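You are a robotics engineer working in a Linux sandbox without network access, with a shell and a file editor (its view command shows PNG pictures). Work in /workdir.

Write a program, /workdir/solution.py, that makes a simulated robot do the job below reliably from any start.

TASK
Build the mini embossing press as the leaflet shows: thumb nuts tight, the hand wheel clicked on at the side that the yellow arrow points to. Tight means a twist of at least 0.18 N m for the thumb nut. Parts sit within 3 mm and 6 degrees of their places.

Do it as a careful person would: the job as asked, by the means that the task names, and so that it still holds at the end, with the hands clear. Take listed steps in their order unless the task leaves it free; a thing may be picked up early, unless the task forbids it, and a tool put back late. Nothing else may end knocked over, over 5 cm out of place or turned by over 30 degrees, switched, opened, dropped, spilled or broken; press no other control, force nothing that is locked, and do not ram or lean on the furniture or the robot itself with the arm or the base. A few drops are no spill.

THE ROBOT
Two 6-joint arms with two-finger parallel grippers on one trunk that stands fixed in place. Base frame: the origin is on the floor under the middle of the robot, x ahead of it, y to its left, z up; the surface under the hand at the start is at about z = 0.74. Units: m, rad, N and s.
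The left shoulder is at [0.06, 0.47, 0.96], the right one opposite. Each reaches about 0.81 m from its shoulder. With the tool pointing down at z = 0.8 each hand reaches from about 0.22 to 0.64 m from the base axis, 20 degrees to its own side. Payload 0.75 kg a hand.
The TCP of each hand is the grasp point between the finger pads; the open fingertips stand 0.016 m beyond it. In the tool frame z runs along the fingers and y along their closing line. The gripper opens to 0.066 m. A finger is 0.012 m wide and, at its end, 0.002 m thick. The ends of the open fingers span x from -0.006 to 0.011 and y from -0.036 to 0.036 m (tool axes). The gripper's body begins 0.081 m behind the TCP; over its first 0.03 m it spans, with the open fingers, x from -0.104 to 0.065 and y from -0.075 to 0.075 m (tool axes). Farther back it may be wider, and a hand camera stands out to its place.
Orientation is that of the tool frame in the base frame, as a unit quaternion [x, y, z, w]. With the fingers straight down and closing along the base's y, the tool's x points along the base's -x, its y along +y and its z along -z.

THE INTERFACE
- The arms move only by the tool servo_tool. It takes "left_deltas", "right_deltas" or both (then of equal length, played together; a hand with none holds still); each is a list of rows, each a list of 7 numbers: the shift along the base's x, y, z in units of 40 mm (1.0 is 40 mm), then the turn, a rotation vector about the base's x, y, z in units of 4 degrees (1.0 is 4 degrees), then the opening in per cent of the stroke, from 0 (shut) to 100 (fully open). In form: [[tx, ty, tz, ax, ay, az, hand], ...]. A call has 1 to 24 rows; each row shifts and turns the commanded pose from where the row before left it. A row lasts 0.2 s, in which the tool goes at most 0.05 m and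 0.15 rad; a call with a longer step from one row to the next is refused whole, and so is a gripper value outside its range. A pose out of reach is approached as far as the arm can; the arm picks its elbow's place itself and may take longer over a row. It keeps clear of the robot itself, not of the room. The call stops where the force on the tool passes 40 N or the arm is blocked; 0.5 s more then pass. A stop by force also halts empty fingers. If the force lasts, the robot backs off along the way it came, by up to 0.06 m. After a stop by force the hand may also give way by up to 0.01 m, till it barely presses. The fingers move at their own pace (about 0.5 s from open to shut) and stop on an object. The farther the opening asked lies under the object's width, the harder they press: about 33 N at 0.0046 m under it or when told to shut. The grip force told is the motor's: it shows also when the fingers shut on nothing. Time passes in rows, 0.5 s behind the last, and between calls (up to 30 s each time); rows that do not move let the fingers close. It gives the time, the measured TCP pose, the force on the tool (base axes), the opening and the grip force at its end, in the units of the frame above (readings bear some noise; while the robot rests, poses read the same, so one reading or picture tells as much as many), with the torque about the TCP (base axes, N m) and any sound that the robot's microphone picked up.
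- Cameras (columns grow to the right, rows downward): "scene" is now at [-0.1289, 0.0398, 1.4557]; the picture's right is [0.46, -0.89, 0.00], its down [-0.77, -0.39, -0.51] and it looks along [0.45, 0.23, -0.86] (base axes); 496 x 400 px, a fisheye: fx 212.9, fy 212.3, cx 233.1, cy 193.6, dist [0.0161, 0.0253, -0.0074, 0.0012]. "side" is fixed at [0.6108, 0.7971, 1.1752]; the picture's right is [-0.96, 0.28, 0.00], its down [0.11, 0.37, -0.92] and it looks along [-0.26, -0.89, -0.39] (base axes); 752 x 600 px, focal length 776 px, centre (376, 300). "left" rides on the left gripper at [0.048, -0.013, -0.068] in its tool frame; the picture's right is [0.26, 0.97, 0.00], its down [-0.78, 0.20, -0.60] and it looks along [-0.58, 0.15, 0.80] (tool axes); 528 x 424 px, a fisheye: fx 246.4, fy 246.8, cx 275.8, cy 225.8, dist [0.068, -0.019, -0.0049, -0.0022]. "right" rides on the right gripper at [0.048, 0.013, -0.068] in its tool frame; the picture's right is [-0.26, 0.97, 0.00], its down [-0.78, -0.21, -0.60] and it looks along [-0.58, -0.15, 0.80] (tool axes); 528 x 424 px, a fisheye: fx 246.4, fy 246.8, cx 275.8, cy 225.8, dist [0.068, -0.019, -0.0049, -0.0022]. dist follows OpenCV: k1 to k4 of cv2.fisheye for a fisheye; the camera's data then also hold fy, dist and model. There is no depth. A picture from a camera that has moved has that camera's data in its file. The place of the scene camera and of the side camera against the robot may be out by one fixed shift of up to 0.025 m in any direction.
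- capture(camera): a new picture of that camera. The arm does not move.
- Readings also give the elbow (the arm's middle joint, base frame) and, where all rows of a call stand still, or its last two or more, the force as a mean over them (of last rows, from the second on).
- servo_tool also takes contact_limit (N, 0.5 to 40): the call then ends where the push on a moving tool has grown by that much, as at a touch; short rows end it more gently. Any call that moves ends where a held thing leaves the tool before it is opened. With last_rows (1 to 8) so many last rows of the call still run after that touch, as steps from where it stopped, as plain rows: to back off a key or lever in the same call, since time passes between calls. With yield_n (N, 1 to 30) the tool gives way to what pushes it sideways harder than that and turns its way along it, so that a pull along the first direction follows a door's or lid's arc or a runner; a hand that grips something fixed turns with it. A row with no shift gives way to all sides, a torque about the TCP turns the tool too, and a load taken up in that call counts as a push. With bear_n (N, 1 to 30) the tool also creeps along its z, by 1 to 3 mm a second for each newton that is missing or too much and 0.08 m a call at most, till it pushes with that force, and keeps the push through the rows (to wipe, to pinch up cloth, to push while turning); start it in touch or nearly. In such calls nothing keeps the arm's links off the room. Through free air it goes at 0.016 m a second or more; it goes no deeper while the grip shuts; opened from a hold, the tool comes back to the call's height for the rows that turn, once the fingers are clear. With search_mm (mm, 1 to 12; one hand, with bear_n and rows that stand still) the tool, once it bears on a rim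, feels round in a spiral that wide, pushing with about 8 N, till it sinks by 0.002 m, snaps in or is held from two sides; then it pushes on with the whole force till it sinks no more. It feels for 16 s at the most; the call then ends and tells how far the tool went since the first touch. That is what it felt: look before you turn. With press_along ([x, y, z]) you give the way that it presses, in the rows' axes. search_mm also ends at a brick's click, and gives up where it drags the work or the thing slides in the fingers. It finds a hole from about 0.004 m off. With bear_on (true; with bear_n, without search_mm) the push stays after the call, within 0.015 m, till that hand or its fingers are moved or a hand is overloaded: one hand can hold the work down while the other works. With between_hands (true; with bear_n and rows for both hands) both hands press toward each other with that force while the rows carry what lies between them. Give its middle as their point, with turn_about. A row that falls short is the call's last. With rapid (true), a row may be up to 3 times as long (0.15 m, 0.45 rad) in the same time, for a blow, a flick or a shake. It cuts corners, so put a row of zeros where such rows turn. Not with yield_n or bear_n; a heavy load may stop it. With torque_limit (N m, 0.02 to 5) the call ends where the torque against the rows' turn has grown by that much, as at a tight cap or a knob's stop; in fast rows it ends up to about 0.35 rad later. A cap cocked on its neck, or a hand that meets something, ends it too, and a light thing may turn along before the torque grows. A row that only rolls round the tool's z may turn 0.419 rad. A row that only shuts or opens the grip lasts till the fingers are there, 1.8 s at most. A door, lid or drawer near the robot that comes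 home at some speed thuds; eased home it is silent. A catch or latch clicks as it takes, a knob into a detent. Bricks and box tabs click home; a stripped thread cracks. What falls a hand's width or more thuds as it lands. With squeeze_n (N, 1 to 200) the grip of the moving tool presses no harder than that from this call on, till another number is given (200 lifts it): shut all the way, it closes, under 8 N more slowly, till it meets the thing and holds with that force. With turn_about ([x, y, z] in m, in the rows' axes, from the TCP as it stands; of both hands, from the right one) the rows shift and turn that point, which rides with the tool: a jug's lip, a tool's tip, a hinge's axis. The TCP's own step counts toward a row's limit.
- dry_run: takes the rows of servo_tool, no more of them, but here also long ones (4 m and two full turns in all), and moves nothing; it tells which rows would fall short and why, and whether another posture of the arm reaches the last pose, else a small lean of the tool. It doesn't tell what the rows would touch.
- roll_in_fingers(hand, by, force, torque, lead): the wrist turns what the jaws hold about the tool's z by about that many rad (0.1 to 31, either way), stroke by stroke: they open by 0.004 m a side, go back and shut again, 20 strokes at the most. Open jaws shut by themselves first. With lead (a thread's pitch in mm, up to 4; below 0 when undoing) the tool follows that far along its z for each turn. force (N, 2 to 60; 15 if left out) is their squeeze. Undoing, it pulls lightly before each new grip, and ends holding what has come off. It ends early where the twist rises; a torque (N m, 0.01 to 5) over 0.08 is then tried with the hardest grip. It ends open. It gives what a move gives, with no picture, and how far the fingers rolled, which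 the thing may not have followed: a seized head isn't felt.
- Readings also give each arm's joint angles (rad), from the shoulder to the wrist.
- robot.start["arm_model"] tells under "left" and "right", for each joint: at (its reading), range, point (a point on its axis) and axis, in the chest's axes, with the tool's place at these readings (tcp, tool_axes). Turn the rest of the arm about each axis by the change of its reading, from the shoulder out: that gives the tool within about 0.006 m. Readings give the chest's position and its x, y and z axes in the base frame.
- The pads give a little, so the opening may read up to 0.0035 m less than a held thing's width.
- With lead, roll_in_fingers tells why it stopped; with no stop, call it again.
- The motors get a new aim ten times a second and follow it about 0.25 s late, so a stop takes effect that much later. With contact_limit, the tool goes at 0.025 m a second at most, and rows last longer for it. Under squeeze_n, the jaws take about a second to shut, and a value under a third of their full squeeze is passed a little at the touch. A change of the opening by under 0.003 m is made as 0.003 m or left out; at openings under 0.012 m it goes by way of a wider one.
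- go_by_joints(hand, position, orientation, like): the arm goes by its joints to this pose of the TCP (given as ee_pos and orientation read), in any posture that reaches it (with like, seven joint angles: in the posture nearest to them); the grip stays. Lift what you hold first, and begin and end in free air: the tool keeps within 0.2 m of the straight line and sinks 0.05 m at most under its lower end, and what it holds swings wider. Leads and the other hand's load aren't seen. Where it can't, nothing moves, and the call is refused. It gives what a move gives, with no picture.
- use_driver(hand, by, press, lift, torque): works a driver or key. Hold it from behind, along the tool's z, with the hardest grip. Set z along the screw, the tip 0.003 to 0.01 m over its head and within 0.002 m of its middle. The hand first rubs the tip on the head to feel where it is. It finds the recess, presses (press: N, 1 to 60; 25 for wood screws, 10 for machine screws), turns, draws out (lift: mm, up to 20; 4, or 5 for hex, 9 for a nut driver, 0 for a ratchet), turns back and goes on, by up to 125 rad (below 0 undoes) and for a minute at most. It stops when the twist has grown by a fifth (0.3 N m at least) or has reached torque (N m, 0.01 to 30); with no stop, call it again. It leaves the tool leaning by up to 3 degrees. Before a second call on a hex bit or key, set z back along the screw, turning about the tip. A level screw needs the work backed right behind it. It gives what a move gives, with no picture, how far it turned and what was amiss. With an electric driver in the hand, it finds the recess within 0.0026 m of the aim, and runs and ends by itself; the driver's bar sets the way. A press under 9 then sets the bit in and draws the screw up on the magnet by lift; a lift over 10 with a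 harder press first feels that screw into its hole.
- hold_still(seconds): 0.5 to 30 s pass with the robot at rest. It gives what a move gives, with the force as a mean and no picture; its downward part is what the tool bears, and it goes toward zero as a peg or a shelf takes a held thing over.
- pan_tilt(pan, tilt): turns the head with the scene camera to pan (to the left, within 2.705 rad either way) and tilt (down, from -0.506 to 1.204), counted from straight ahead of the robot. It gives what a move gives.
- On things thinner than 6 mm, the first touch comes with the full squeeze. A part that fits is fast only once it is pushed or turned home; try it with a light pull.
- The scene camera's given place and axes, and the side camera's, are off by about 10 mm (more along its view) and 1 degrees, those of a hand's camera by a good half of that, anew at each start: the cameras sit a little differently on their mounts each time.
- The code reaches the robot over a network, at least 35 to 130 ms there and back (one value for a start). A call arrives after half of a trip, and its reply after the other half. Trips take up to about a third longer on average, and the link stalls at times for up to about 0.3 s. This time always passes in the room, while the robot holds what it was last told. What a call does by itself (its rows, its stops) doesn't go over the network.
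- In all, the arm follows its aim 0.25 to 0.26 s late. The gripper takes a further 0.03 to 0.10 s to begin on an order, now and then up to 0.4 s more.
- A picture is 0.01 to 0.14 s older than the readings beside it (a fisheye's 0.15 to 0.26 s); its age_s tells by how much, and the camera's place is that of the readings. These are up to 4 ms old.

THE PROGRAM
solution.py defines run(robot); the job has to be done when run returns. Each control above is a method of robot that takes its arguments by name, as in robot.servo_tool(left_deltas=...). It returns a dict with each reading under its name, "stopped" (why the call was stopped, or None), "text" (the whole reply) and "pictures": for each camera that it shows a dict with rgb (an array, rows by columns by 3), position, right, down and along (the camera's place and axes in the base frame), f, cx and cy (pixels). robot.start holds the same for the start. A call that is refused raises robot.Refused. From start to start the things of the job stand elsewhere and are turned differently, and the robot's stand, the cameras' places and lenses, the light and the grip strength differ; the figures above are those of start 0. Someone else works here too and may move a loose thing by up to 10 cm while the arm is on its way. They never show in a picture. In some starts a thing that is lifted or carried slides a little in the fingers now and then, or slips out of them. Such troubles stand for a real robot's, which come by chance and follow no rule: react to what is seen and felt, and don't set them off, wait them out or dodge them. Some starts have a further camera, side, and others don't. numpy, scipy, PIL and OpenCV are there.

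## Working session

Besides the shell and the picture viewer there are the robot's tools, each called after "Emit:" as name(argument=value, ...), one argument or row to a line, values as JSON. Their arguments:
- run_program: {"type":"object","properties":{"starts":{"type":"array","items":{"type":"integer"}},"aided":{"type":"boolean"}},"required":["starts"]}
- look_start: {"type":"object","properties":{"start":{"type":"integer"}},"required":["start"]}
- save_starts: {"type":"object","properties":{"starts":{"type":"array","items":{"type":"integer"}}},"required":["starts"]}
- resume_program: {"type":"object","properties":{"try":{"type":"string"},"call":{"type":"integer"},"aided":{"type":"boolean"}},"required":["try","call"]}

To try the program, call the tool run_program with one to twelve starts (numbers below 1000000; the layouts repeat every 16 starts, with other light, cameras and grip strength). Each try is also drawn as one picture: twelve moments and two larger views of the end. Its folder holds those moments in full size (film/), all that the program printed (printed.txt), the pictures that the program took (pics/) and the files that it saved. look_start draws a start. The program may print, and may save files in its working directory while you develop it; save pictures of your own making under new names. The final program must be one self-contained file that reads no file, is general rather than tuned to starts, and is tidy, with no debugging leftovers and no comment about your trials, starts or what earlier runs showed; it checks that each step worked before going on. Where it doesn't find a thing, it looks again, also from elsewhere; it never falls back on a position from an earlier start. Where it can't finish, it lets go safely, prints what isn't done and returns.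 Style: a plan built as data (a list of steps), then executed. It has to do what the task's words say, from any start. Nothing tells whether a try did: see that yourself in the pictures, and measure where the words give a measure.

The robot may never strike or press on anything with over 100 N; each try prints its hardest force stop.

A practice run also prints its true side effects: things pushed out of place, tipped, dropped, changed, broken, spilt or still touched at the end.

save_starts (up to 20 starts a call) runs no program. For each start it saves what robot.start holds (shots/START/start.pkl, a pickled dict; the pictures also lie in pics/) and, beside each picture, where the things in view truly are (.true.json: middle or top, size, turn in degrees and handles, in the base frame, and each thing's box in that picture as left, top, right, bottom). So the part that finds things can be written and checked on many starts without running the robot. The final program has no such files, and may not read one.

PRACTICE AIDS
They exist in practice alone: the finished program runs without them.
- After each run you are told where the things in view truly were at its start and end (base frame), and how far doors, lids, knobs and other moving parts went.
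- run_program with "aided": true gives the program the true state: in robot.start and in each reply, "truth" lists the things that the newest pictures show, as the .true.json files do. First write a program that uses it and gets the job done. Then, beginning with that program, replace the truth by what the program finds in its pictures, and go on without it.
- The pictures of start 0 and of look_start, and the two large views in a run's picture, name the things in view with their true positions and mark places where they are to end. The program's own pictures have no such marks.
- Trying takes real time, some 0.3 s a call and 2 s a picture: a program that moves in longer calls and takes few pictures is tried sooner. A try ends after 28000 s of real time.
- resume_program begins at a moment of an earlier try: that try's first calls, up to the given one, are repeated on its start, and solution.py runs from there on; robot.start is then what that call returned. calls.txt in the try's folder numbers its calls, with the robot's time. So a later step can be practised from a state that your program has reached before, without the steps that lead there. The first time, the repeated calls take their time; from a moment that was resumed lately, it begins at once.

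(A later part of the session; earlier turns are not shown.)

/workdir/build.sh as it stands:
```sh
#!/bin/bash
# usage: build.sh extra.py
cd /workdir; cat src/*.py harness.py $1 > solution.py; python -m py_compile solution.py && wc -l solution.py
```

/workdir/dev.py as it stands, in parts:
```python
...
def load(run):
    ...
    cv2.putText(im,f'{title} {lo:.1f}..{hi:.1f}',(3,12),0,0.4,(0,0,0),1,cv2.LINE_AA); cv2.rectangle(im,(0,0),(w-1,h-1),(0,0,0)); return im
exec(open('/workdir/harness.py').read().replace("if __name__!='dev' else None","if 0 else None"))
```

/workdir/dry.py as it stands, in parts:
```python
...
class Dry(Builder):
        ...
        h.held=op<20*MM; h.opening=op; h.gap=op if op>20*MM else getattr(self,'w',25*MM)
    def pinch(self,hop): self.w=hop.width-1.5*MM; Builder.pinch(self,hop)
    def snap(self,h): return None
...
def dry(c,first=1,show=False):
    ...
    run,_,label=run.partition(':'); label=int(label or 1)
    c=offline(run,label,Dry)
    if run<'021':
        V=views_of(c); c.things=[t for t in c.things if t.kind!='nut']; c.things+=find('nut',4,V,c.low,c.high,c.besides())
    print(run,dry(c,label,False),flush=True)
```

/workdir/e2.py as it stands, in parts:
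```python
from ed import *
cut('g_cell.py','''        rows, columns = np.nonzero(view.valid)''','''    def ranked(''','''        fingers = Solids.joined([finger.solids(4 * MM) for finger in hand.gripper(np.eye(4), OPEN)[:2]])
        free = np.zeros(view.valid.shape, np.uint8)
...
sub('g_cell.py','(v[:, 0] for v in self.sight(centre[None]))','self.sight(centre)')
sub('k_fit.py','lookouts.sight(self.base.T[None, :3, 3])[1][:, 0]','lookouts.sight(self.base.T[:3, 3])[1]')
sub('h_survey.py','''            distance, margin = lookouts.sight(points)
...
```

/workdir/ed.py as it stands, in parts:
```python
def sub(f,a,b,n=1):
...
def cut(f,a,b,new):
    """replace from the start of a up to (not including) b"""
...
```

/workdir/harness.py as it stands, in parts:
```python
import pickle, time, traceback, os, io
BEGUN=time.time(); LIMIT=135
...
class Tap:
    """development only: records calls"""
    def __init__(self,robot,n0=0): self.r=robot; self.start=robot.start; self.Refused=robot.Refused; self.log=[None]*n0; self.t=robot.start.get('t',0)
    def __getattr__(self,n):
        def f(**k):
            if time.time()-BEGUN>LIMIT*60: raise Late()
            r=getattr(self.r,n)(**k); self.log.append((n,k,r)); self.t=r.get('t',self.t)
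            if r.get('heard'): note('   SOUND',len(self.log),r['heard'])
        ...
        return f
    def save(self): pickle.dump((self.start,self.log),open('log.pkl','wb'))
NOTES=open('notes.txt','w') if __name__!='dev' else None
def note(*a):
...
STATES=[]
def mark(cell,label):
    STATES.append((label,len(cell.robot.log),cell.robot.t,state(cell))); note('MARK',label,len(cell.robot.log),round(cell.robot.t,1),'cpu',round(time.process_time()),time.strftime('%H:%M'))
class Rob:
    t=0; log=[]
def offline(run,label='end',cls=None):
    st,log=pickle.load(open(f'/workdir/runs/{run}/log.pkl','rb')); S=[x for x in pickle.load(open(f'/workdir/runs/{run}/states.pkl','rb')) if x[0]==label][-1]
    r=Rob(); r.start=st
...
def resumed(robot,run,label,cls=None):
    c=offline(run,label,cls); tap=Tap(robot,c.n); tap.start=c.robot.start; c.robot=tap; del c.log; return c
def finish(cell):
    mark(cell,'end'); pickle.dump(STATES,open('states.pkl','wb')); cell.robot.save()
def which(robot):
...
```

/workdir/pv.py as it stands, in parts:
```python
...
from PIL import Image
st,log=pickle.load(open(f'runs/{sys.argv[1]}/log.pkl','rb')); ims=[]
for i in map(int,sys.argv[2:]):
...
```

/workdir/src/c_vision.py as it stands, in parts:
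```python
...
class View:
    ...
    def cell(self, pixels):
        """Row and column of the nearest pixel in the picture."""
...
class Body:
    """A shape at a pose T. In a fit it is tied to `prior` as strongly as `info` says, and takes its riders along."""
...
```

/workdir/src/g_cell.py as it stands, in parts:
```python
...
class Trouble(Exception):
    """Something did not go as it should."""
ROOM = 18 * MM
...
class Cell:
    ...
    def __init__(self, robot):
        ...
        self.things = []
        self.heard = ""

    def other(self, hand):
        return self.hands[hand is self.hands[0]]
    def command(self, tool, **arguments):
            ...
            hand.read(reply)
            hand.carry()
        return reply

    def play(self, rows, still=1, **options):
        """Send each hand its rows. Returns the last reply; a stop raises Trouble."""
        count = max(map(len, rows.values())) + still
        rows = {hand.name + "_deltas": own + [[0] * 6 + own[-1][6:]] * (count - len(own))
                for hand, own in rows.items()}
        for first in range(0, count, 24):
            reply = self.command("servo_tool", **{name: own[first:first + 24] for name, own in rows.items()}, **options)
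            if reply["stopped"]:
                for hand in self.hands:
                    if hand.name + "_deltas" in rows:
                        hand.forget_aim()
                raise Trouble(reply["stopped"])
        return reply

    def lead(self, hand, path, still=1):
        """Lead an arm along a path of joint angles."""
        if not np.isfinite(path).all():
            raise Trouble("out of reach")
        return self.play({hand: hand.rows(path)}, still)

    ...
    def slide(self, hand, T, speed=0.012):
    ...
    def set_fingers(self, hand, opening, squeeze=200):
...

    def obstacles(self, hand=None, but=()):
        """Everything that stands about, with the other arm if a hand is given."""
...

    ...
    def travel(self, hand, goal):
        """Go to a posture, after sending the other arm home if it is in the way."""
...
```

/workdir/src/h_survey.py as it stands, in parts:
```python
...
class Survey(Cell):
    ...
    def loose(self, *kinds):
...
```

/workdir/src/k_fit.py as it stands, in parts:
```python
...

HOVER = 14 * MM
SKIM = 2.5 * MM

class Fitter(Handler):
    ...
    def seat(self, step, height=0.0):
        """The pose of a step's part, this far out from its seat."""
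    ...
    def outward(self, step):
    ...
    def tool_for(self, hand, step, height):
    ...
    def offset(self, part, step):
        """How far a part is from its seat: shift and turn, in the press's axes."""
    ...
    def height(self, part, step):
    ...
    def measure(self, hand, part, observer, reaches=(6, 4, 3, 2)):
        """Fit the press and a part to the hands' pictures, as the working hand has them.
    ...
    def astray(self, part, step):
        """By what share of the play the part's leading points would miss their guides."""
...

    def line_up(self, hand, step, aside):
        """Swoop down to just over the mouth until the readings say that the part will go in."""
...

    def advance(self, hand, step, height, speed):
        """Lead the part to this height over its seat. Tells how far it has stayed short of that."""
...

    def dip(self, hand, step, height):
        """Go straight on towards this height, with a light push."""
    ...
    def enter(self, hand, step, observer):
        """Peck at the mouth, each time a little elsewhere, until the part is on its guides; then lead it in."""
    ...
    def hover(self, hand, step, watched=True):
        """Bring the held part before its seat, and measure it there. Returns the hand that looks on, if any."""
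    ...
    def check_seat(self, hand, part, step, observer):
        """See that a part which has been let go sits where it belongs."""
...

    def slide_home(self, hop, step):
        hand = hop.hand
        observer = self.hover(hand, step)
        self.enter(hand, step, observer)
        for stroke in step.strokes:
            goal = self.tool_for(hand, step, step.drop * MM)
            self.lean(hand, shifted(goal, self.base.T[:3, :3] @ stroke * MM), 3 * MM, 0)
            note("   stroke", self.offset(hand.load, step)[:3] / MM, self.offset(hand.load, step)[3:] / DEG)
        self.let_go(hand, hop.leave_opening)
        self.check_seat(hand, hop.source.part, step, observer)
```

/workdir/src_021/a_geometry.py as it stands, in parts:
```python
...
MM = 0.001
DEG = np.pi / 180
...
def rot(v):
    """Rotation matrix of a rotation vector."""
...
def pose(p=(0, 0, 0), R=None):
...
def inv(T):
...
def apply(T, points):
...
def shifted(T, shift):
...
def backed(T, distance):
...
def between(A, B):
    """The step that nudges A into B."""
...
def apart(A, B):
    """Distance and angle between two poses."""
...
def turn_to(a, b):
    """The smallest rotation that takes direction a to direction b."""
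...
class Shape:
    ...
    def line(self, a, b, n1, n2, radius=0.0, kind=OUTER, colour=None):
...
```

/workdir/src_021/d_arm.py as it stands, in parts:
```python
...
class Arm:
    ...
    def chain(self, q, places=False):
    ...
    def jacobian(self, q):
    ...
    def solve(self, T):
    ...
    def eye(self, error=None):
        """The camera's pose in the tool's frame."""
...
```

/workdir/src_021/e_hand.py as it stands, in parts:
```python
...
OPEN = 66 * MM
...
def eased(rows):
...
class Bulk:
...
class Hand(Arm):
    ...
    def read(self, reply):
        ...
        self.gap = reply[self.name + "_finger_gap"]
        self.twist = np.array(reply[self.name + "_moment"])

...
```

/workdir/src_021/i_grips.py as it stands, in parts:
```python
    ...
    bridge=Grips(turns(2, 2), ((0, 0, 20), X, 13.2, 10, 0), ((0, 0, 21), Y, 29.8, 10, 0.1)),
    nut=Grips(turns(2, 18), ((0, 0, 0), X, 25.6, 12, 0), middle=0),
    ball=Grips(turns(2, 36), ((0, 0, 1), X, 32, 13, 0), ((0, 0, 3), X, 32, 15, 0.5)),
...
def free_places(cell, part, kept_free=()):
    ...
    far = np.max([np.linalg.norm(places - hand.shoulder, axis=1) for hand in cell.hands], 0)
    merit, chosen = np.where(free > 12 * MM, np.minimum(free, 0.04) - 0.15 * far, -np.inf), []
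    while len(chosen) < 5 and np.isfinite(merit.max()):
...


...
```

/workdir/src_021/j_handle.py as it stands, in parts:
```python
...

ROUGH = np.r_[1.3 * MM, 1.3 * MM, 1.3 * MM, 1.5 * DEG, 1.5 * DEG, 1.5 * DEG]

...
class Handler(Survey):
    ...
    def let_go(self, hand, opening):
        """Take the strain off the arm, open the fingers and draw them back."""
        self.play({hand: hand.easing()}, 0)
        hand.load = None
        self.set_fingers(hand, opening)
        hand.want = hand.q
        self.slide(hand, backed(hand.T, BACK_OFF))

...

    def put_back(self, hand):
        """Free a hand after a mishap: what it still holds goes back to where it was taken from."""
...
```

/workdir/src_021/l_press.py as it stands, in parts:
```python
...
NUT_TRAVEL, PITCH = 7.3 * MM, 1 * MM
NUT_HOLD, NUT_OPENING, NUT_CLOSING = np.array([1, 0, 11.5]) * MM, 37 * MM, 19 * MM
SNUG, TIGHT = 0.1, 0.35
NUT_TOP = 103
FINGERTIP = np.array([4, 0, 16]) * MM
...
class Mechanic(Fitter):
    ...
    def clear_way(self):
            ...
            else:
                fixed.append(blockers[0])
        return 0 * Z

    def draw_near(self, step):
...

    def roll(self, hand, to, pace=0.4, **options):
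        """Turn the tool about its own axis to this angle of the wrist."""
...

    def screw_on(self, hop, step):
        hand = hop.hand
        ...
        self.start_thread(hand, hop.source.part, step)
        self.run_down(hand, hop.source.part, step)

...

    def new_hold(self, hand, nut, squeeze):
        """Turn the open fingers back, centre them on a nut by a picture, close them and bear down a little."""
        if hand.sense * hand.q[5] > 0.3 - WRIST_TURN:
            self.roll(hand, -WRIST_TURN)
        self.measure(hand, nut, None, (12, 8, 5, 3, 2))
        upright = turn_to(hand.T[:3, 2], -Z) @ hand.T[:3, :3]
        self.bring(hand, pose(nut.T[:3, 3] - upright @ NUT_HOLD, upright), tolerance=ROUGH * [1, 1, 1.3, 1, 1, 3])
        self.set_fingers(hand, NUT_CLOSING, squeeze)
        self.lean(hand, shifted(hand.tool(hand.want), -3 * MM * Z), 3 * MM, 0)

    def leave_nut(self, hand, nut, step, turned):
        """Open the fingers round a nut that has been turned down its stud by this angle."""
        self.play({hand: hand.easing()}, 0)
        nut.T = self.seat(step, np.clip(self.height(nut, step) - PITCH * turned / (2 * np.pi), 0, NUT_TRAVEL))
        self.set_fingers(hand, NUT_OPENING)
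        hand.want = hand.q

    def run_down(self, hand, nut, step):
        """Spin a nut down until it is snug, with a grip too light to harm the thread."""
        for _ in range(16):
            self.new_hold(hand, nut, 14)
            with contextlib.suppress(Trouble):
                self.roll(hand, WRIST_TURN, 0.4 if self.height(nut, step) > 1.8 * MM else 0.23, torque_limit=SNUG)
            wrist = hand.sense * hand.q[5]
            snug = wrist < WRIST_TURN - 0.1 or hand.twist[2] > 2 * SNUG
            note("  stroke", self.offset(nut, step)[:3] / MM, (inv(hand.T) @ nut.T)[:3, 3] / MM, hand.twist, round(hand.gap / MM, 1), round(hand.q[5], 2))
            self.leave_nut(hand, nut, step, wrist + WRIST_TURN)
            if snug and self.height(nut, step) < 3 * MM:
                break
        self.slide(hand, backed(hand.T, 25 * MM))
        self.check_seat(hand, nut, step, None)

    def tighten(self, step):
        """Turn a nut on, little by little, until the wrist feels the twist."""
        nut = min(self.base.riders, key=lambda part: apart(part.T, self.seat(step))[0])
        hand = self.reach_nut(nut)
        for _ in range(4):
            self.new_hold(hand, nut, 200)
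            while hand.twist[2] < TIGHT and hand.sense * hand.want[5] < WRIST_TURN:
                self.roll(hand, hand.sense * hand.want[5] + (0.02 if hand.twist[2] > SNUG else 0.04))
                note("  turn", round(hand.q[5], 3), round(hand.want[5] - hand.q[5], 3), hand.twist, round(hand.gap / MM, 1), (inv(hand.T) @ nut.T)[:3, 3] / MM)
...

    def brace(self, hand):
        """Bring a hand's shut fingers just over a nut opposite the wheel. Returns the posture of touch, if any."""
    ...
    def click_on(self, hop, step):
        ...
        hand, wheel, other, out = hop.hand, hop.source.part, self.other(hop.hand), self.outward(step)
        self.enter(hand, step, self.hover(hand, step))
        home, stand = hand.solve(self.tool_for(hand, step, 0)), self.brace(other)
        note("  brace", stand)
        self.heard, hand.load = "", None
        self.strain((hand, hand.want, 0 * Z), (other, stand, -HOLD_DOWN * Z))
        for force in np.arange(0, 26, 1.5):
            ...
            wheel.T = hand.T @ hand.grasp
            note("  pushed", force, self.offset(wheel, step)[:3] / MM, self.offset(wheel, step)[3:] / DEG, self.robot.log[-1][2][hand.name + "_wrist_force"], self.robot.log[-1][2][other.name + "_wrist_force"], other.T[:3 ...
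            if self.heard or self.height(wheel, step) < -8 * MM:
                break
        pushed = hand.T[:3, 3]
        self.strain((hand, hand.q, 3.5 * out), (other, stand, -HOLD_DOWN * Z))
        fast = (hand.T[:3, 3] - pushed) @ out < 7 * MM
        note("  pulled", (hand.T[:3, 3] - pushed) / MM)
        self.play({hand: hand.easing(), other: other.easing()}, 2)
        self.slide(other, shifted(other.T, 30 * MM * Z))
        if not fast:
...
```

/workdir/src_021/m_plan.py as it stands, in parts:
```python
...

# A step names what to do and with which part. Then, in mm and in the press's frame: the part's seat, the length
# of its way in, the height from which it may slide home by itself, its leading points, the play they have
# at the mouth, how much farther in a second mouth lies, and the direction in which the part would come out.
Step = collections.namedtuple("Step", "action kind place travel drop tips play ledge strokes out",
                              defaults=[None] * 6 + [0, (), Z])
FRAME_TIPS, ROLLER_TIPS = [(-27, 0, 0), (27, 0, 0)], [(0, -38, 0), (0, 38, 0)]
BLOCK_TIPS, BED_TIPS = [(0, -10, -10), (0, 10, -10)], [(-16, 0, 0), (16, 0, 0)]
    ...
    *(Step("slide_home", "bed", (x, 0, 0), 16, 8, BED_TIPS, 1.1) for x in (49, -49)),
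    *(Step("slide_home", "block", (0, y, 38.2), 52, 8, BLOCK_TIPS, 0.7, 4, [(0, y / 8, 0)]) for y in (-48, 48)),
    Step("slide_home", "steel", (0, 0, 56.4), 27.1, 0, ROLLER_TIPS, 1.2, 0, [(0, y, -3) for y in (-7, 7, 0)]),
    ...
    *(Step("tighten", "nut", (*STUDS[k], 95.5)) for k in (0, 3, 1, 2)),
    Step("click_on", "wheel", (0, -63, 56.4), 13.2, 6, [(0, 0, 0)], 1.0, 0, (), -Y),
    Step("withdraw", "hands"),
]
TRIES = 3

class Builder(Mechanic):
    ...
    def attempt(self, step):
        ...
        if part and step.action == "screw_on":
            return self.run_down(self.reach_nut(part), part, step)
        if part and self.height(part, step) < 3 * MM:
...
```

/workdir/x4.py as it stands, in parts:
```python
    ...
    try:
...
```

```bash
cd /workdir; cat > e3.py <<'E'
from ed import *
import re
h=open('harness.py').read()
h=h.replace("self.log=[None]*n0; self.t=robot.start.get('t',0)","self.log=[None]*n0; self.t=robot.start.get('t',0); self.f=None")
h=h.replace("r=getattr(self.r,n)(**k); self.log.append((n,k,r)); self.t=r.get('t',self.t)",
"""if not self.f: self.f=open('log.pk','wb'); pickle.dump((self.start,len(self.log)),self.f)
            r=getattr(self.r,n)(**k); self.log.append(None); self.last=r; self.t=r.get('t',self.t)
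            pickle.dump((n,k,r if n=='capture' else dict(r,pictures={})),self.f); self.f.flush()""")
h=h.replace("""    def save(self): pickle.dump((self.start,self.log),open('log.pkl','wb'))
""","""def readlog(run,most=10**9):
    if os.path.exists(f'/workdir/runs/{run}/log.pkl'): return pickle.load(open(f'/workdir/runs/{run}/log.pkl','rb'))
    f=open(f'/workdir/runs/{run}/log.pk','rb'); st,n=pickle.load(f); log=[None]*n
    try:
        while len(log)<most: log.append(pickle.load(f))
    except EOFError: pass
    return st,log
""")
h=h.replace("""def offline(run,label='end',cls=None):
    st,log=pickle.load(open(f'/workdir/runs/{run}/log.pkl','rb')); S=""","""def offline(run,label='end',cls=None,most=10**9):
    st,log=readlog(run,most); S=""")
h=h.replace("c=offline(run,label,cls); tap","c=offline(run,label,cls,0); tap")
h=h.replace("time.strftime('%H:%M'))","time.strftime('%H:%M'),resource.getrusage(0).ru_maxrss//1024); pickle.dump(STATES,open('states.pkl','wb'))").replace("import pickle, time,","import resource, pickle, time,")
h=h.replace("mark(cell,'end'); pickle.dump(STATES,open('states.pkl','wb')); cell.robot.save()","mark(cell,'end')")
open('harness.py','w').write(h)
for f in ('lg.py','pv.py'):
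    s=open(f).read().replace("pickle.load(open(f'runs/{sys.argv[1]}/log.pkl','rb'))","readlog(sys.argv[1])")
    s=s.replace("st,log=readlog","exec(open('harness.py').read().split('NOTES=')[0])\nst,log=readlog"); open(f,'w').write(s)
s=open('dev.py').read().replace("st,log=pickle.load(open(f'/workdir/runs/{run}/log.pkl','rb'))","st,log=readlog(run)"); open('dev.py','w').write(s)

# --- twist about the tool's own axis
sub('e_hand.py','self.twist = np.array(reply[self.name + "_moment"])','self.twist = -self.told[:3, 2] @ reply[self.name + "_moment"]')

# --- a refused call leaves the command where it was
cut('g_cell.py','''        for first in range(0, count, 24):''','''    def lead(''','''        for first in range(0, count, 24):
            try:
                reply = self.command("servo_tool", **{name: own[first:first + 24] for name, own in deltas.items()}, **options)
                stop = reply["stopped"]
            except self.robot.Refused as refusal:
                stop = refusal
            if stop:
                for hand in rows:
                    hand.forget_aim()
                raise Trouble(stop)

''')
sub('g_cell.py','''        rows = {hand.name + "_deltas": own + [[0] * 6 + own[-1][6:]] * (count - len(own))
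                for hand, own in rows.items()}''','''        deltas = {hand.name + "_deltas": own + [[0] * 6 + own[-1][6:]] * (count - len(own))
                  for hand, own in rows.items()}''')
sub('g_cell.py','"""Send each hand its rows. Returns the last reply; a stop raises Trouble."""','"""Send each hand its rows, and some still ones after them. A stop raises Trouble."""')
sub('g_cell.py','        return self.play({hand: hand.rows(path)}, still)','        self.play({hand: hand.rows(path)}, still)')
sub('g_cell.py','''            hand.carry()
        return reply
''','''            hand.carry()
        return reply
''')
sub('g_cell.py','''    def obstacles(self,''','''    def relax(self, hand, opening, squeeze=200):
        """Take the strain off the arm, and set the fingers."""
        rows = hand.easing()
        hand.opening = opening
        self.play({hand: rows + hand.rows_to(hand.aim)}, squeeze_n=squeeze)

    def obstacles(self,''')

# --- letting go and putting back
sub('j_handle.py','''        self.play({hand: hand.easing()}, 0)
        hand.load = None
        self.set_fingers(hand, opening)
        hand.want = hand.q
''','''        hand.load = None
        self.relax(hand, opening)
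        hand.want = hand.q
''')
cut('j_handle.py','    def put_back(',None,'''    def carry_back(self, hand):
        """Take a held part back to where it came from, unless it sticks in the press."""
        if hand.way_out is not None:
            inside = hand.T
            self.lean(hand, shifted(inside, hand.way_out * (hand.way_out @ (hand.clear_at - inside[:3, 3]))), 4 * MM)
            if hand.way_out @ (hand.clear_at - hand.T[:3, 3]) > HOVER - 2 * MM:
                return self.lean(hand, inside, 4 * MM)
        origin = hand.hop.source.T @ hand.hop.take
        self.travel(hand, hand.solve(shifted(origin, hand.hop.source.lift)))
        self.slide(hand, shifted(origin, 3 * MM * Z), 4 * MM)

    def put_back(self, hand):
        """Free a hand after a mishap, and get it clear of the things about it."""
        self.play({hand: hand.easing()}, 0)
        part, gripping = hand.load, hand.gap > max(hand.opening + 2 * MM, 5 * MM)
        if part and gripping:
            with contextlib.suppress(Trouble):
                self.carry_back(hand)
            return self.let_go(hand, hand.hop.take_opening)
        if part:
            part.T = hand.hop.source.T
        if part or self.obstacles().clearance(Bulk(hand.bodies()[:3]), np.eye(4), ROOM) < ROOM:
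            self.let_go(hand, min(hand.gap + 12 * MM, OPEN) if gripping else hand.opening)
''')
sub('k_fit.py','HOVER = 14 * MM\n','')
sub('j_handle.py','ROUGH = np','HOVER = 14 * MM\nROUGH = np')

# --- clearing the way
sub('i_grips.py','np.where(free > 12 * MM,','np.where(free > (28 if kept_free else 12) * MM,')
sub('l_press.py','''                fixed.append(blockers[0])
        return 0 * Z
''','''                fixed.append(blockers[0])
        return self.best_stand(fixed + self.loose())[0]
''')
E
python e3.py; sed -n 1,30p harness.py | cut -c1-170; grep -n "def free_places" -A16 src/i_grips.py | head -5
```

```text
import resource, pickle, time, traceback, os, io
BEGUN=time.time(); LIMIT=135
class Late(BaseException): pass
class Tap:
    """development only: records calls"""
    def __init__(self,robot,n0=0): self.r=robot; self.start=robot.start; self.Refused=robot.Refused; self.log=[None]*n0; self.t=robot.start.get('t',0); self.f=None
    def __getattr__(self,n):
        def f(**k):
            if time.time()-BEGUN>LIMIT*60: raise Late()
            if not self.f: self.f=open('log.pk','wb'); pickle.dump((self.start,len(self.log)),self.f)
            r=getattr(self.r,n)(**k); self.log.append(None); self.last=r; self.t=r.get('t',self.t)
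            pickle.dump((n,k,r if n=='capture' else dict(r,pictures={})),self.f); self.f.flush()
            if r.get('heard'): note('   SOUND',len(self.log),r['heard'])
            if r.get('stopped'): note('   STOPPED',len(self.log),r['stopped'])
            return r
        return f
def readlog(run,most=10**9):
    if os.path.exists(f'/workdir/runs/{run}/log.pkl'): return pickle.load(open(f'/workdir/runs/{run}/log.pkl','rb'))
    f=open(f'/workdir/runs/{run}/log.pk','rb'); st,n=pickle.load(f); log=[None]*n
    try:
        while len(log)<most: log.append(pickle.load(f))
    except EOFError: pass
    return st,log
NOTES=open('notes.txt','w') if __name__!='dev' else None
def note(*a):
    print(*a,file=NOTES,flush=True)
np.set_printoptions(precision=2,suppress=True,linewidth=200)
def state(cell):
    T=cell.things
    return dict(hands=[{k:v for k,v in vars(h).items() if k not in ('load','hop')} for h in cell.hands],loads=[T.index(h.load) if h.load else None for h in cell.hands],
161:def free_places(cell, part, kept_free=()):
162-    """Places on the board where the part can be set down to be taken afresh."""
163-    board, = cell.known("board")
164-    reach = np.linalg.norm((part.shape.hull - part.shape.middle)[:, :2], axis=1).max()
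165-    places = apply(board.T, ground([-0.15 + reach, -0.32 + reach], [0.15 - reach, 0.32 - reach], 0)[::2, ::2].reshape(-1, 3))
```

```bash
cd /workdir; grep -h SOUND runs/021*/notes.txt | sed 's/.*SOUND [0-9]* //' | sort | uniq -c; awk '/MARK 19 /,/MARK 20 /' runs/021_start39/notes.txt | cut -c1-170
```

```text
      2 snap
MARK 19 1574 2762.7 cpu 144 19:57
STEP wheel (0, -63, 56.4) ['right6'] 0.18 2763 1574
  locate wheel 0.85 0.85 [0.78 0.45 1.04] [-0.04 -0.   -0.41] False
   trim [0.11 1.61 1.76] [ 0.3  -0.59 -0.21]
   trim [-1.33 -0.03  1.47] [-0.03 -0.3   0.22]
   trim [-0.  -0.3  1. ] [ 0.05 -0.69 -0.14]
  locate wheel 0.84 0.84 [-0.31  0.03 -0.92] [0.09 0.   0.01] False
   trim [-0.39  0.29 -2.66] [ 0.06 -0.21  0.01]
   trim [-0.35  0.06 -1.08] [-0.09 -0.04  0.04]
  gap 51.4 53.4
  locate wheel 0.67 0.66 [ 0.14 -0.37 -1.03] [-0.61 -0.01  0.  ] True
  locate wheel 0.65 0.64 [0.05 0.05 0.11] [ 0.02 -0.02 -0.01] True
  observer 0.53
  measure 1 0.76 [0.77 0.76] [0.09 0.06 0.11] [ 0.03 -0.    0.01] [0.97 0.43 0.57]
   trim [ 0.32 -1.46 -0.25] [-0.24 -0.12  0.28]
  measure 1 0.76 [0.79 0.76] [-0.01 -0.01 -0.05] [-0.1  -0.   -0.02] [ 0.16  0.21 -0.27]
   swoop 0.34 [ -0.34 -16.69   0.  ] [ 0.09  0.04 -0.13]
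   dip [-1.29 -3.88  1.37] [ 0.98  0.09 -0.83]
  measure 1 0.75 [0.75 0.77] [-0.08 -0.09 -0.13] [-0.21  0.    0.1 ] [-0.22 -0.26 -1.04]
  entered 0 [-1.38 -3.73  1.98] [ 0.9  -0.05 -0.73]
   trim [ 0.8  -0.95 -1.9 ] [-0.04 -0.04  0.54]
  brace [0.95 0.4  1.66 0.   0.7  0.93]
  pushed 0.0 [ 0.91 -0.63  0.51] [-0.02 -0.01 -0.22] [-8.6, -8.4, 2.8] [3.0, -2.4, 22.9] [354.99  65.78 885.  ]
  pushed 1.5 [ 0.82 -0.19  1.32] [0.15 0.12 0.04] [2.6, -1.8, -3.1] [-4.2, 7.3, 18.2] [355.05  65.96 884.99]
  pushed 3.0 [ 0.84 -0.14  1.38] [ 0.39  0.38 -0.2 ] [1.2, -5.9, -2.5] [-3.8, 9.8, 21.2] [355.11  65.94 884.89]
  pushed 4.5 [0.97 0.12 1.68] [ 0.7   0.76 -1.  ] [-0.2, -11.9, -4.2] [-1.2, 7.9, 25.5] [355.21  65.94 884.88]
   SOUND 1607 snap
  pushed 6.0 [0.66 0.98 1.98] [ 1.03  1.06 -0.9 ] [-4.2, -18.6, -3.3] [-4.8, 14.9, 20.8] [355.18  66.02 884.86]
  pulled [-0.05 -2.57 -0.27]
  measure 1 0.71 [0.71 0.88] [-0.09 -1.74  1.6 ] [-0.04 -0.    0.45] [0.05 0.27 0.81]
  seated [-0.42 -2.01  0.79] [-0.04 -0.02  0.23]
MARK 20 1614 2828.7 cpu 147 20:00
```

```bash
cd /workdir; cat > e4.py <<'E'
from ed import *
# --- swoops
cut('k_fit.py','    def line_up(','    def advance(','''    def swoops(self, hand, goal, lift):
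        """Swoop down to a pose again and again, each time making up for the last miss. Yields their number."""
        for attempt in range(8):
            self.lead(hand, hand.swoop(shifted(goal, lift), goal), 2)
            strain, hand.want = hand.want - hand.q, hand.q
            yield attempt
            if attempt > 1 and apart(hand.T, goal)[0] > 10 * MM:
                raise Trouble("the arm is held back")
            hand.want = hand.q + np.clip(strain, -0.02, 0.02) * (0.35 if attempt else 0)

    def line_up(self, hand, step, aside):
        """Come to just over the mouth, so that by the readings the part will go in."""
        skim = step.travel * MM + SKIM
        for attempt in self.swoops(hand, shifted(self.tool_for(hand, step, skim), aside), self.outward(step) * 9 * MM):
            miss = self.astray(Body(step.kind, shifted(hand.load.T, -aside)), step)
            note("   swoop", round(miss, 2), self.offset(hand.load, step)[:3] / MM, self.offset(hand.load, step)[3:] / DEG)
            if miss < 0.55 + 0.1 * attempt and abs(self.height(hand.load, step) - skim) < 2 * MM:
                break

''')
cut('k_fit.py','    def slide_home(',None,'''    def slide_home(self, hop, step):
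        hand = hop.hand
        observer = self.hover(hand, step)
        self.enter(hand, step, observer)
        goal, axes = self.tool_for(hand, step, step.drop * MM), self.base.T[:3, :3]
        for stroke in step.strokes:
            self.lean(hand, shifted(goal, axes @ stroke * MM), 3 * MM, 0)
            note("   stroke", self.offset(hand.load, step)[:3] / MM, self.offset(hand.load, step)[3:] / DEG)
        if step.shove:
            hand.load = None
            self.relax(hand, hop.leave_opening)
            for reach in ((hop.leave_opening - hop.width) / 2 + 5 * MM, 0):
                self.lean(hand, shifted(goal, axes @ step.shove * reach), 3 * MM, 1)
                note("   shove", round(reach / MM, 1), between(goal, hand.T)[:3] @ axes / MM)
        self.let_go(hand, hop.leave_opening)
        self.check_seat(hand, hop.source.part, step, observer)
''')
sub('m_plan.py','''# A step names what to do and with which part. Then, in mm and in the press's frame: the part's seat, the length
# of its way in, the height from which it may slide home by itself, its leading points, the play they have
# at the mouth, how much farther in a second mouth lies, and the direction in which the part would come out.
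Step = collections.namedtuple("Step", "action kind place travel drop tips play ledge strokes out",
                              defaults=[None] * 6 + [0, (), Z])
''','''# A step names what to do and with which part. The rest is in mm and in the press's frame:
#   place    the part's seat                      travel   the length of its way in
#   drop     where it may be let go, over that    tips     its leading points
#   play     the room that those have             ledge    how far behind the mouth a second one lies
#   strokes  moves that settle it while held      shove    the way in which an open finger then settles it
#   out      the way in which it would come out
Step = collections.namedtuple("Step", "action kind place travel drop tips play ledge strokes shove out",
                              defaults=[None] * 5 + [0, (), (), Z])
''')
sub('m_plan.py','0.7, 4, [(0, y / 8, 0)]) for y in (-48, 48)),','0.7, 4, shove=(0, y / 48, 0)) for y in (-48, 48)),')
sub('m_plan.py','1.0, 0, (), -Y),','1.0, out=-Y),')
sub('m_plan.py','TRIES = 3','TRIES = 5')
sub('i_grips.py','((0, 0, 0), X, 25.6, 12, 0), middle=0)','((0, 0, 0), X, 25.6, 12, 0), middle=2.5 * MM)')

# --- nuts
sub('l_press.py','''NUT_HOLD, NUT_OPENING, NUT_CLOSING = np.array([1, 0, 11.5]) * MM, 37 * MM, 19 * MM
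SNUG, TIGHT = 0.1, 0.35
''','''NUT_HOLD, HOLD_PLAY = np.array([2.5, 0, 13.5]) * MM, np.array([1.8, 2.5, 2.2]) * MM
NUT_OPENING, NUT_CLOSING, NUT_LIFT = 40 * MM, 19 * MM, 12 * MM
LIGHT_GRIP, HARD_GRIP = 14, 200
SNUG, TIGHT = 0.1, 0.32
''')
cut('l_press.py','    def roll(','    def screw_on(','''    def roll(self, hand, nut, to, pace=0.4, rise=0.0, still=0, **options):
        """Turn the wrist to this angle, while its other two joints keep the fingers round the nut's axis."""
        hold = apply(inv(hand.T), nut.T[:3, 3])
        rows = hand.rows(hand.line(hand.T, backed(hand.T, rise), 6 * MM)) if rise else []
        start, turn = hand.want, hand.sense * to - hand.want[5]
        sway = hand.jacobian(start)[:2, 3:5]
        for share in eased(abs(turn) / pace):
            q = start + np.r_[np.zeros(5), turn * share]
            q[3:5] -= np.linalg.solve(sway, (apply(hand.chain(q), hold) - apply(hand.chain(start), hold))[:2])
            rows += hand.rows([q], 2.9)
        self.play({hand: rows}, still, rapid=True, **options)

    def start_thread(self, hand, nut, step):
        """Set the nut on its stud and turn it by most of a turn, until it holds against a light pull."""
        for attempt in range(8):
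            self.line_up(hand, step, rot(Z * 2.4 * attempt) @ X * 0.25 * MM * attempt)
            self.dip(hand, step, (step.travel - 2.5) * MM)
            hand.load = None
            self.roll(hand, nut, WRIST_TURN, 0.25)
            low = hand.T
            self.lean(hand, shifted(low, 5 * MM * Z), 2 * MM)
            note("  pulled", (hand.T - low)[:3, 3] / MM)
            if hand.T[2, 3] < low[2, 3] + 2.3 * MM:
                return self.leave_nut(hand, nut, step, 2 * WRIST_TURN)
            self.roll(hand, nut, -WRIST_TURN)
            hand.load = nut
            self.measure(hand, nut, None)
        raise Trouble("the nut does not take the thread")

''')
cut('l_press.py','    def new_hold(','    def brace(','''    def new_hold(self, hand, nut, squeeze):
        """Centre the open fingers on a nut by a picture, and close them."""
        self.measure(hand, nut, None, (12, 8, 5, 3, 2))
        upright = turn_to(hand.T[:3, 2], -Z) @ hand.T[:3, :3]
        for attempt in self.swoops(hand, pose(nut.T[:3, 3] - upright @ NUT_HOLD, upright), NUT_LIFT * Z):
            miss = apply(inv(hand.T), nut.T[:3, 3]) - NUT_HOLD
            note("   hold", miss / MM)
            if (np.abs(miss) < HOLD_PLAY * (1 + attempt / 6)).all():
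                break
        self.relax(hand, NUT_CLOSING, squeeze)
        if hand.gap < NUT_CLOSING + 3 * MM:
            raise Trouble("the fingers have missed the nut")

    def leave_nut(self, hand, nut, step, turned):
        """Let go of a nut that has been turned down its stud by this angle, rise and turn the wrist back."""
        nut.T = self.seat(step, np.clip(self.height(nut, step) - PITCH * turned / (2 * np.pi), 0, NUT_TRAVEL))
        self.relax(hand, NUT_OPENING, LIGHT_GRIP)
        self.roll(hand, nut, -WRIST_TURN, rise=NUT_LIFT, still=2)

    def run_down(self, hand, nut, step):
        """Spin a nut down until it is snug, with a grip too light to harm the thread."""
        for _ in range(16):
            self.new_hold(hand, nut, LIGHT_GRIP)
            with contextlib.suppress(Trouble):
                self.roll(hand, nut, WRIST_TURN, 0.4 if self.height(nut, step) > 1.8 * MM else 0.25, torque_limit=SNUG)
            wrist = hand.sense * hand.q[5]
            snug = wrist < WRIST_TURN - 0.1 or hand.twist > 2 * SNUG
            note("  stroke", self.offset(nut, step)[:3] / MM, (inv(hand.T) @ nut.T)[:3, 3] / MM, round(hand.twist, 2), round(hand.gap / MM, 1), round(hand.q[5], 2))
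            self.leave_nut(hand, nut, step, wrist + WRIST_TURN)
            if snug and self.height(nut, step) < 2.5 * MM:
                return
        raise Trouble("the nut does not get snug")

    def seat_nut(self, hand, nut, step):
        self.run_down(hand, nut, step)
        self.slide(hand, backed(hand.T, NUT_LIFT))
        self.check_seat(hand, nut, step, None)

    def tighten(self, step):
        """Turn a nut on, little by little, until the wrist feels the twist twice running."""
        nut = min(self.base.riders, key=lambda part: apart(part.T, self.seat(step))[0])
        hand = self.reach_nut(nut)
        for _ in range(4):
            self.new_hold(hand, nut, HARD_GRIP)
            twists = [0, 0]
            while min(twists[-2:]) < TIGHT and hand.sense * hand.want[5] < 1.5 - WRIST_TURN:
                self.roll(hand, nut, hand.sense * hand.want[5] + np.interp(twists[-1], (SNUG, TIGHT), (0.07, 0.02)))
                twists.append(hand.twist)
                note("  turn", round(hand.q[5], 3), round(hand.want[5] - hand.q[5], 3), round(hand.twist, 2), round(hand.gap / MM, 1), (inv(hand.T) @ nut.T)[:3, 3] / MM)
            self.leave_nut(hand, nut, step, 0)
            if min(twists[-2:]) >= TIGHT:
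                return self.slide(hand, backed(hand.T, NUT_LIFT))
            if max(twists[-5:]) < 2 * SNUG:
                self.run_down(hand, nut, step)
        raise Trouble("the nut does not get tight")

''')
sub('l_press.py','        self.run_down(hand, hop.source.part, step)','        self.seat_nut(hand, hop.source.part, step)')
sub('m_plan.py','self.run_down(self.reach_nut(part), part, step)','self.seat_nut(self.reach_nut(part), part, step)')

# --- wheel
sub('l_press.py','''        self.enter(hand, step, self.hover(hand, step))
''','''        self.heard = ""
        self.enter(hand, step, self.hover(hand, step))
''')
sub('l_press.py','''        self.heard, hand.load = "", None
''','''        hand.load = None
''')
sub('l_press.py','''self.robot.log[-1][2][hand.name + "_wrist_force"], self.robot.log[-1][2][other.name + "_wrist_force"], ''','')
sub('l_press.py','''        pushed = hand.T[:3, 3]
''','''        home, pushed = hand.q, hand.T[:3, 3]
''')
sub('l_press.py','''        self.play({hand: hand.easing(), other: other.easing()}, 2)
''','''        self.strain((hand, home, -3 * out), (other, stand, -HOLD_DOWN * Z))
        note("  back", (hand.T[:3, 3] - pushed) / MM)
        self.play({hand: hand.easing(), other: other.easing()}, 2)
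''')
E
python e4.py; sed -i 's/h.twist=np.array(\[0,0,\(.*\))\]); h.carry/h.twist=\1); h.carry/' dry.py; grep -n "twist" dry.py; python - <<'E'
s=open('/workdir/dry.py').read()
s=s.replace("    def pinch(self","    def relax(self,h,op,squeeze=200):\n        self.play({h:h.easing()}); self.set_fingers(h,op)\n    def pinch(self")
s=s.replace("    print(run,dry(c,label,False),flush=True)","    print(run,dry(c,label,False),resource.getrusage(0).ru_maxrss//1024,flush=True)").replace("c=offline(run,label,Dry)","c=offline(run,label,Dry,0); del c.log")
open('/workdir/dry.py','w').write(s)
E
export OMP_NUM_THREADS=1; (timeout 500 python dry.py 021_start38 021_start36 > o1.txt 2>&1 &); timeout 500 python dry.py 021_start40 021_start35; sleep 20; cat o1.txt
```

```text
10:            h.twist=.4*(self.step.action=='tighten' or 'torque_limit' in o); h.carry()
021_start40 bas:[-48. -16.][]|fra:r42 0.9|fra:l30 0.3|rub:r12 1.2|bed:r6 0.3|bed:l30 0.7|blo:r0 1.0|blo:l36,r0 2.6;r0 0.9|ste:r6 0.0|bri:r0 0.4|nut:r0 0.4|nut:r0 0.5|nut:r0 0.5|nut:r0 0.5|whe:r0 0.2;braceTrue t=958 296
021_start35 bas:[-104.  -16.]['nut', 'nut'];[-104.  -16.]['nut'];[-104.  -16.][]|fra:l12,r18 1.2;r18 0.3|fra:l30 0.3|rub:l23 1.1|bed:r6 0.3|bed:l24 0.7|blo:l54,r12 3.7;r12 1.1[20s]|blo:r48 4.3;l54 2.1|ste:r0 0.0|bri:r0 0.4|nut:r0 0.3|nut:r0 0.4|nut:r0 0.6|nut:l6,r0 2.5;r0 0.6|whe:r6 0.2;braceTrue t=1151 336
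021_start38 bas:[-104.  -32.]['nut', 'nut'];[-104.  -32.]['nut'];[-104.  -32.][]|fra:l30 0.4|fra:l6 0.2|rub:l0 0.2|bed:r6 2.1|bed:l18 0.4|blo:l24 1.2|blo:l48 3.9;l48 1.8|ste:r10 0.1|bri:r6 0.6|nut:r0 0.5|nut:r0 0.5|nut:l0 0.4|nut:l0 0.4|whe:r6 0.2;braceTrue t=1047 233
021_start36 bas:[-72. -24.][]|fra:l30 0.5|fra:l12 0.2|rub:l6 0.3|bed:l12 2.2|bed:r12 0.3|blo:l30 1.2|blo:l42 3.8;l54 2.1[13s]|ste:r12 0.1|bri:r60 1.2|nut:r0 0.4|nut:r0 0.7|nut:l0 0.4|nut:r18,l0 3.2;l0 0.5|whe:r6 0.2;braceTrue t=1078 326
```

```bash
cd /workdir; ./build.sh x4.py; grep "MARK 7 " runs/021_start40/notes.txt
```

```text
2511 solution.py
MARK 7 268 575.9 cpu 69 18:16
```

Emit:
resume_program(
  try="021_start40",
  call=268,
)

```text
start 40: the program ran to its end; ended at 2271 s after 797 calls; force stops 0; side effects: none; picture: runs/022_start40/film.png
truly, at the start (base frame, m): side frame middle [0.485, 0.055, 0.788], turned -90.0 degrees; bearing block middle [0.39, 0.285, 0.752], turned -97.0 degrees; feed bed middle [0.434, 0.179, 0.766], turned 163.0 degrees; side frame middle [0.485, 0.113, 0.788], turned -90.0 degrees; bearing block middle [0.266, 0.02, 0.761], turned 175.0 degrees; feed bed middle [0.385, -0.454, 0.757], turned 120.0 degrees; rubber roller middle [0.299, 0.125, 0.765], turned 4.0 degrees; steel roller middle [0.299, -0.265, 0.765], turned 4.0 degrees; top bridge middle [0.545, -0.353, 0.767], turned 179.0 degrees; thumb nut middle [0.309, 0.036, 0.756], turned -112.0 degrees; thumb nut middle [0.264, -0.146, 0.756], turned -128.0 degrees; thumb nut middle [0.462, -0.228, 0.756], turned -118.0 degrees; thumb nut middle [0.385, -0.255, 0.756], turned -90.0 degrees; hand wheel middle [0.375, -0.339, 0.775], turned 14.0 degrees; press base middle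 [0.435, -0.07, 0.805], turned -90.0 degrees; grey project board middle [0.4, -0.07, 0.753], turned -90.0 degrees
truly, at the end (base frame, m): side frame middle [0.383, -0.146, 0.804], turned -92.0 degrees; bearing block middle [0.386, -0.048, 0.803], turned -92.0 degrees; feed bed middle [0.336, -0.096, 0.782], turned -92.0 degrees; side frame middle [0.386, -0.049, 0.804], turned -92.0 degrees; bearing block middle [0.383, -0.146, 0.803], turned -92.0 degrees; feed bed middle [0.434, -0.099, 0.782], turned 89.0 degrees; rubber roller middle [0.385, -0.098, 0.785], turned 178.0 degrees; steel roller middle [0.385, -0.106, 0.822], turned 177.0 degrees; top bridge middle [0.384, -0.097, 0.851], turned 88.0 degrees; thumb nut middle [0.411, -0.146, 0.86], turned 151.0 degrees; thumb nut middle [0.357, -0.144, 0.86], turned -73.0 degrees; thumb nut middle [0.359, -0.048, 0.86], turned 149.0 degrees; thumb nut middle [0.413, -0.05, 0.86], turned 167.0 degrees; hand wheel middle [0.383, -0.174, 0.822], turned -1.0 degrees; press base middle [0.385, -0.097, 0.805], turned -92.0 degrees; grey project board middle [0.398, -0.072, 0.753], turned -90.0 degrees
all done
```

```bash
cd /workdir; N=runs/022_start40/notes.txt; grep -E "MARK|TROUBLE|shove|seated|pulled|back|STOPPED" $N | cut -c1-110 | sed 's/  */ /g' | tr '\n' '|' | cut -c1-3300; echo; awk '/MARK 12 /,/MARK 13 /' $N | grep -E "hold|stroke" | sed 's/  */ /g' | tr '\n' '|'; echo;  awk '/MARK 15 /,/MARK 19 /' $N | grep -E "turn|MARK" | awk '{print $2,$4,$5}' | tr '\n' '|'
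```

```text
MARK 7 268 576.2 cpu 2 20:45 298| shove 13.0 [-0.59 -9.22 0.56]| shove 0.0 [0.24 0.41 0.22]| seated [ 0.14 -0.45 -0.07] [ 1.8 0.46 -0.36]|MARK 8 310 660.0 cpu 6 20:47 298| shove 13.0 [1.94 9.56 1.55]| shove 0.0 [ 0.52 -0.13 -0.79]| seated [ 0.09 0.61 -0.1 ] [-0.16 -0.07 0.49]|MARK 9 371 783.0 cpu 14 20:50 298| seated [0.61 1.47 0. ] [-0.21 0.06 -0.11]|MARK 10 410 854.0 cpu 17 20:52 298| seated [-0.41 0.67 -0.03] [0.16 0.11 0.27]|MARK 11 447 924.4 cpu 21 20:54 298| pulled [-1.44 -0.69 0.3 ]| STOPPED 513 stopped in row 11 (right hand): the torque grew by the amount asked; the commanded pose is now | seated [ 1.01 -0.8 -0.33] [-0.17 0.56 0.14]|MARK 12 517 1119.5 cpu 25 21:04 298| pulled [-1.62 -1.14 0.52]| STOPPED 586 stopped in row 7 (right hand): the torque grew by the amount asked; the commanded pose is now t| seated [ 0.26 0.27 -0.69] [ 0.03 0.71 -0.06]|MARK 13 590 1318.8 cpu 31 21:11 298| pulled [-0.04 0.12 0.33]| STOPPED 655 stopped in row 7 (right hand): the torque grew by the amount asked; the commanded pose is now t| seated [ 0.68 -0.02 0.06] [ 0.68 0.98 -0.01]|MARK 14 659 1503.7 cpu 36 21:16 298| pulled [-0.04 0.1 0.37]| STOPPED 730 stopped in row 4 (right hand): the held thing left the tool; the commanded pose is now the meas|TROUBLE stopped in row 4 (right hand): the held thing left the tool; the commanded pose is now the measured on| STOPPED 772 stopped in row 3 (right hand): the torque grew by the amount asked; the commanded pose is now t| seated [ 0.4 -0.26 -0.28] [-0.14 0.57 0.11]|MARK 15 776 1803.1 cpu 45 21:24 298|MARK 16 900 1979.4 cpu 47 21:34 298|MARK 17 929 2021.7 cpu 48 21:36 298|MARK 18 948 2053.1 cpu 48 21:38 298|MARK 19 984 2104.5 cpu 49 21:41 298| pulled [-0.43 -3.58 0.95]| back [-0.11 0.06 2.02]| seated [-0.15 0.17 0.15] [-1.07 -0.4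 -0.14]|MARK 20 1063 2261.9 cpu 54 21:47 298|MARK end 1065 2271.0 cpu 55 21:47 298|

 hold [-1.13 -0.92 -1.1 ]| stroke [0.61 0.07 5.11] [ 2.66 0.92 12.22] 0.08 24.4 2.61| hold [0.27 0.59 0.61]| stroke [0.59 0.13 4.17] [ 3.83 0.27 13.69] 0.09 24.4 2.61| hold [-0.12 -0.85 -1.52]| stroke [0.68 0.08 3.55] [ 4.64 1.66 11.92] 0.08 24.4 2.61| hold [-0.26 0.33 -0.51]| stroke [0.81 0.15 2.92] [ 3.45 1.28 13.15] 0.01 24.4 2.62| hold [-0.28 0.62 1.02]| stroke [0.79 0.2 1.86] [ 2.79 0.93 14.31] 0.06 24.4 2.6| hold [-0.02 -0.62 0.56]| stroke [0.73 0.14 0.99] [ 2.78 0.55 13.54] 0.05 24.4 2.6| hold [ 0.42 -0.53 0.04]| stroke [ 0.6 0.15 -0.03] [ 3.79 -0.23 12.99] -0.07 24.5 -1.55|
15 1803.1 cpu|-2.538 0.17 24.4|-2.487 0.19 24.1|-2.433 0.16 24.2|-2.388 0.23 24.1|-2.336 0.16 24.2|-2.293 0.26 24.1|-2.257 0.25 24.1|-2.221 0.23 24.1|-2.184 0.26 24.1|-2.146 0.31 24.1|-2.123 0.29 24.1|-2.101 0.3 24.2|-2.074 0.3 24.2|-2.053 0.32 24.2|-2.026 0.28 24.2|-1.993 0.31 24.2|-1.967 0.25 24.4|-1.93 0.24 24.4|-1.876 0.19 24.6|-1.837 0.22 24.6|-1.787 0.21 24.6|-1.734 0.16 24.6|-1.681 0.14 24.6|-1.609 0.1 24.4|-1.544 0.14 24.2|-1.5 0.28 24.1|-1.469 0.3 24.2|-1.448 0.33 24.2|-1.425 0.29 24.2|-1.406 0.4 24.2|-1.381 0.32 24.4|-1.346 0.21 24.4|-1.301 0.22 24.5|-1.256 0.2 24.6|-1.205 0.16 24.6|-1.147 0.1 24.6|-1.069 0.11 24.5|-2.599 0.06 24.1|-2.535 0.2 24.1|-2.493 0.24 24.2|-2.462 0.26 24.2|-2.427 0.3 24.2|-2.4 0.22 24.4|-2.345 0.22 24.5|-2.296 0.24 24.6|-2.261 0.17 24.6|-2.203 0.2 24.6|-2.15 0.12 24.6|-2.081 0.12 24.4|-2.012 0.1 24.2|-1.946 0.18 24.2|-1.906 0.23 24.2|-1.871 0.3 24.2|-1.835 0.22 24.4|-1.799 0.25 24.5|-1.759 0.26 24.5|-1.725 0.26 24.6|-1.683 0.16 24.6|-1.624 0.15 24.6|-1.56 0.13 24.6|-1.494 0.09 24.4|-1.428 0.09 24.2|-1.369 0.25 24.1|-1.341 0.31 24.2|-1.315 0.29 24.2|-1.289 0.32 24.2|-1.261 0.19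 24.4|-1.204 0.2 24.5|-1.159 0.26 24.6|-1.131 0.24 24.6|-1.09 0.27 24.6|-2.603 0.23 24.5|-2.559 0.19 24.4|-2.498 0.12 24.1|-2.445 0.25 24.1|-2.408 0.19 24.1|-2.368 0.32 24.2|-2.351 0.31 24.2|-2.332 0.37 24.2|-2.298 0.23 24.4|-2.252 0.22 24.5|-2.215 0.25 24.5|-2.174 0.25 24.6|-2.134 0.23 24.6|-2.084 0.14 24.6|-2.015 0.09 24.5|-1.945 0.11 24.4|-1.878 0.15 24.2|-1.829 0.26 24.1|-1.804 0.36 24.1|-1.783 0.27 24.2|-1.749 0.36 24.2|-1.724 0.22 24.4|-1.676 0.26 24.5|-1.64 0.26 24.6|-1.609 0.25 24.6|-1.559 0.16 24.6|-1.505 0.14 24.6|-1.44 0.18 24.5|-1.382 0.06 24.4|-1.321 0.19 24.2|-1.284 0.25 24.1|-1.248 0.32 24.1|-1.233 0.34 24.2|-1.212 0.36 24.2|16 1979.4 cpu|-2.536 0.11 24.1|-2.48 0.28 24.1|-2.458 0.28 24.1|-2.429 0.3 24.1|-2.401 0.26 24.2|-2.373 0.3 24.2|-2.348 0.28 24.2|-2.321 0.34 24.2|-2.289 0.27 24.2|-2.257 0.29 24.4|-2.228 0.22 24.4|-2.187 0.22 24.5|-2.141 0.24 24.6|-2.101 0.21 24.6|-2.048 0.19 24.6|-1.998 0.11 24.6|-1.924 0.07 24.4|-1.863 0.17 24.2|-1.807 0.18 24.2|-1.771 0.27 24.1|-1.74 0.35 24.2|-1.718 0.33 24.2|17 2021.7 cpu|-2.528 0.08 24.1|-2.454 0.09 24.1|-2.387 0.17 24.1|-2.335 0.14 24.1|-2.284 0.24 24.1|-2.243 0.19 24.1|-2.198 0.35 24.1|-2.177 0.27 24.1|-2.147 0.32 24.1|-2.124 0.32 24.2|-2.104 0.34 24.2|-2.089 0.36 24.2|18 2053.1 cpu|-2.558 0.16 24.4|-2.502 0.21 24.4|-2.46 0.26 24.4|-2.428 0.2 24.5|-2.379 0.23 24.5|-2.334 0.26 24.5|-2.301 0.19 24.6|-2.246 0.16 24.6|-2.182 0.15 24.4|-2.124 0.12 24.2|-2.059 0.2 24.1|-2.022 0.21 24.1|-1.979 0.29 24.1|-1.955 0.3 24.1|-1.933 0.29 24.1|-1.905 0.29 24.2|-1.877 0.32 24.2|-1.855 0.25 24.4|-1.813 0.24 24.4|-1.772 0.23 24.5|-1.731 0.21 24.6|-1.683 0.22 24.6|-1.635 0.18 24.6|-1.577 0.15 24.6|-1.516 0.08 24.4|-1.441 0.11 24.1|-1.384 0.21 23.9|-1.356 0.34 24.1|-1.331 0.33 24.1|19 2104.5 cpu|
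```

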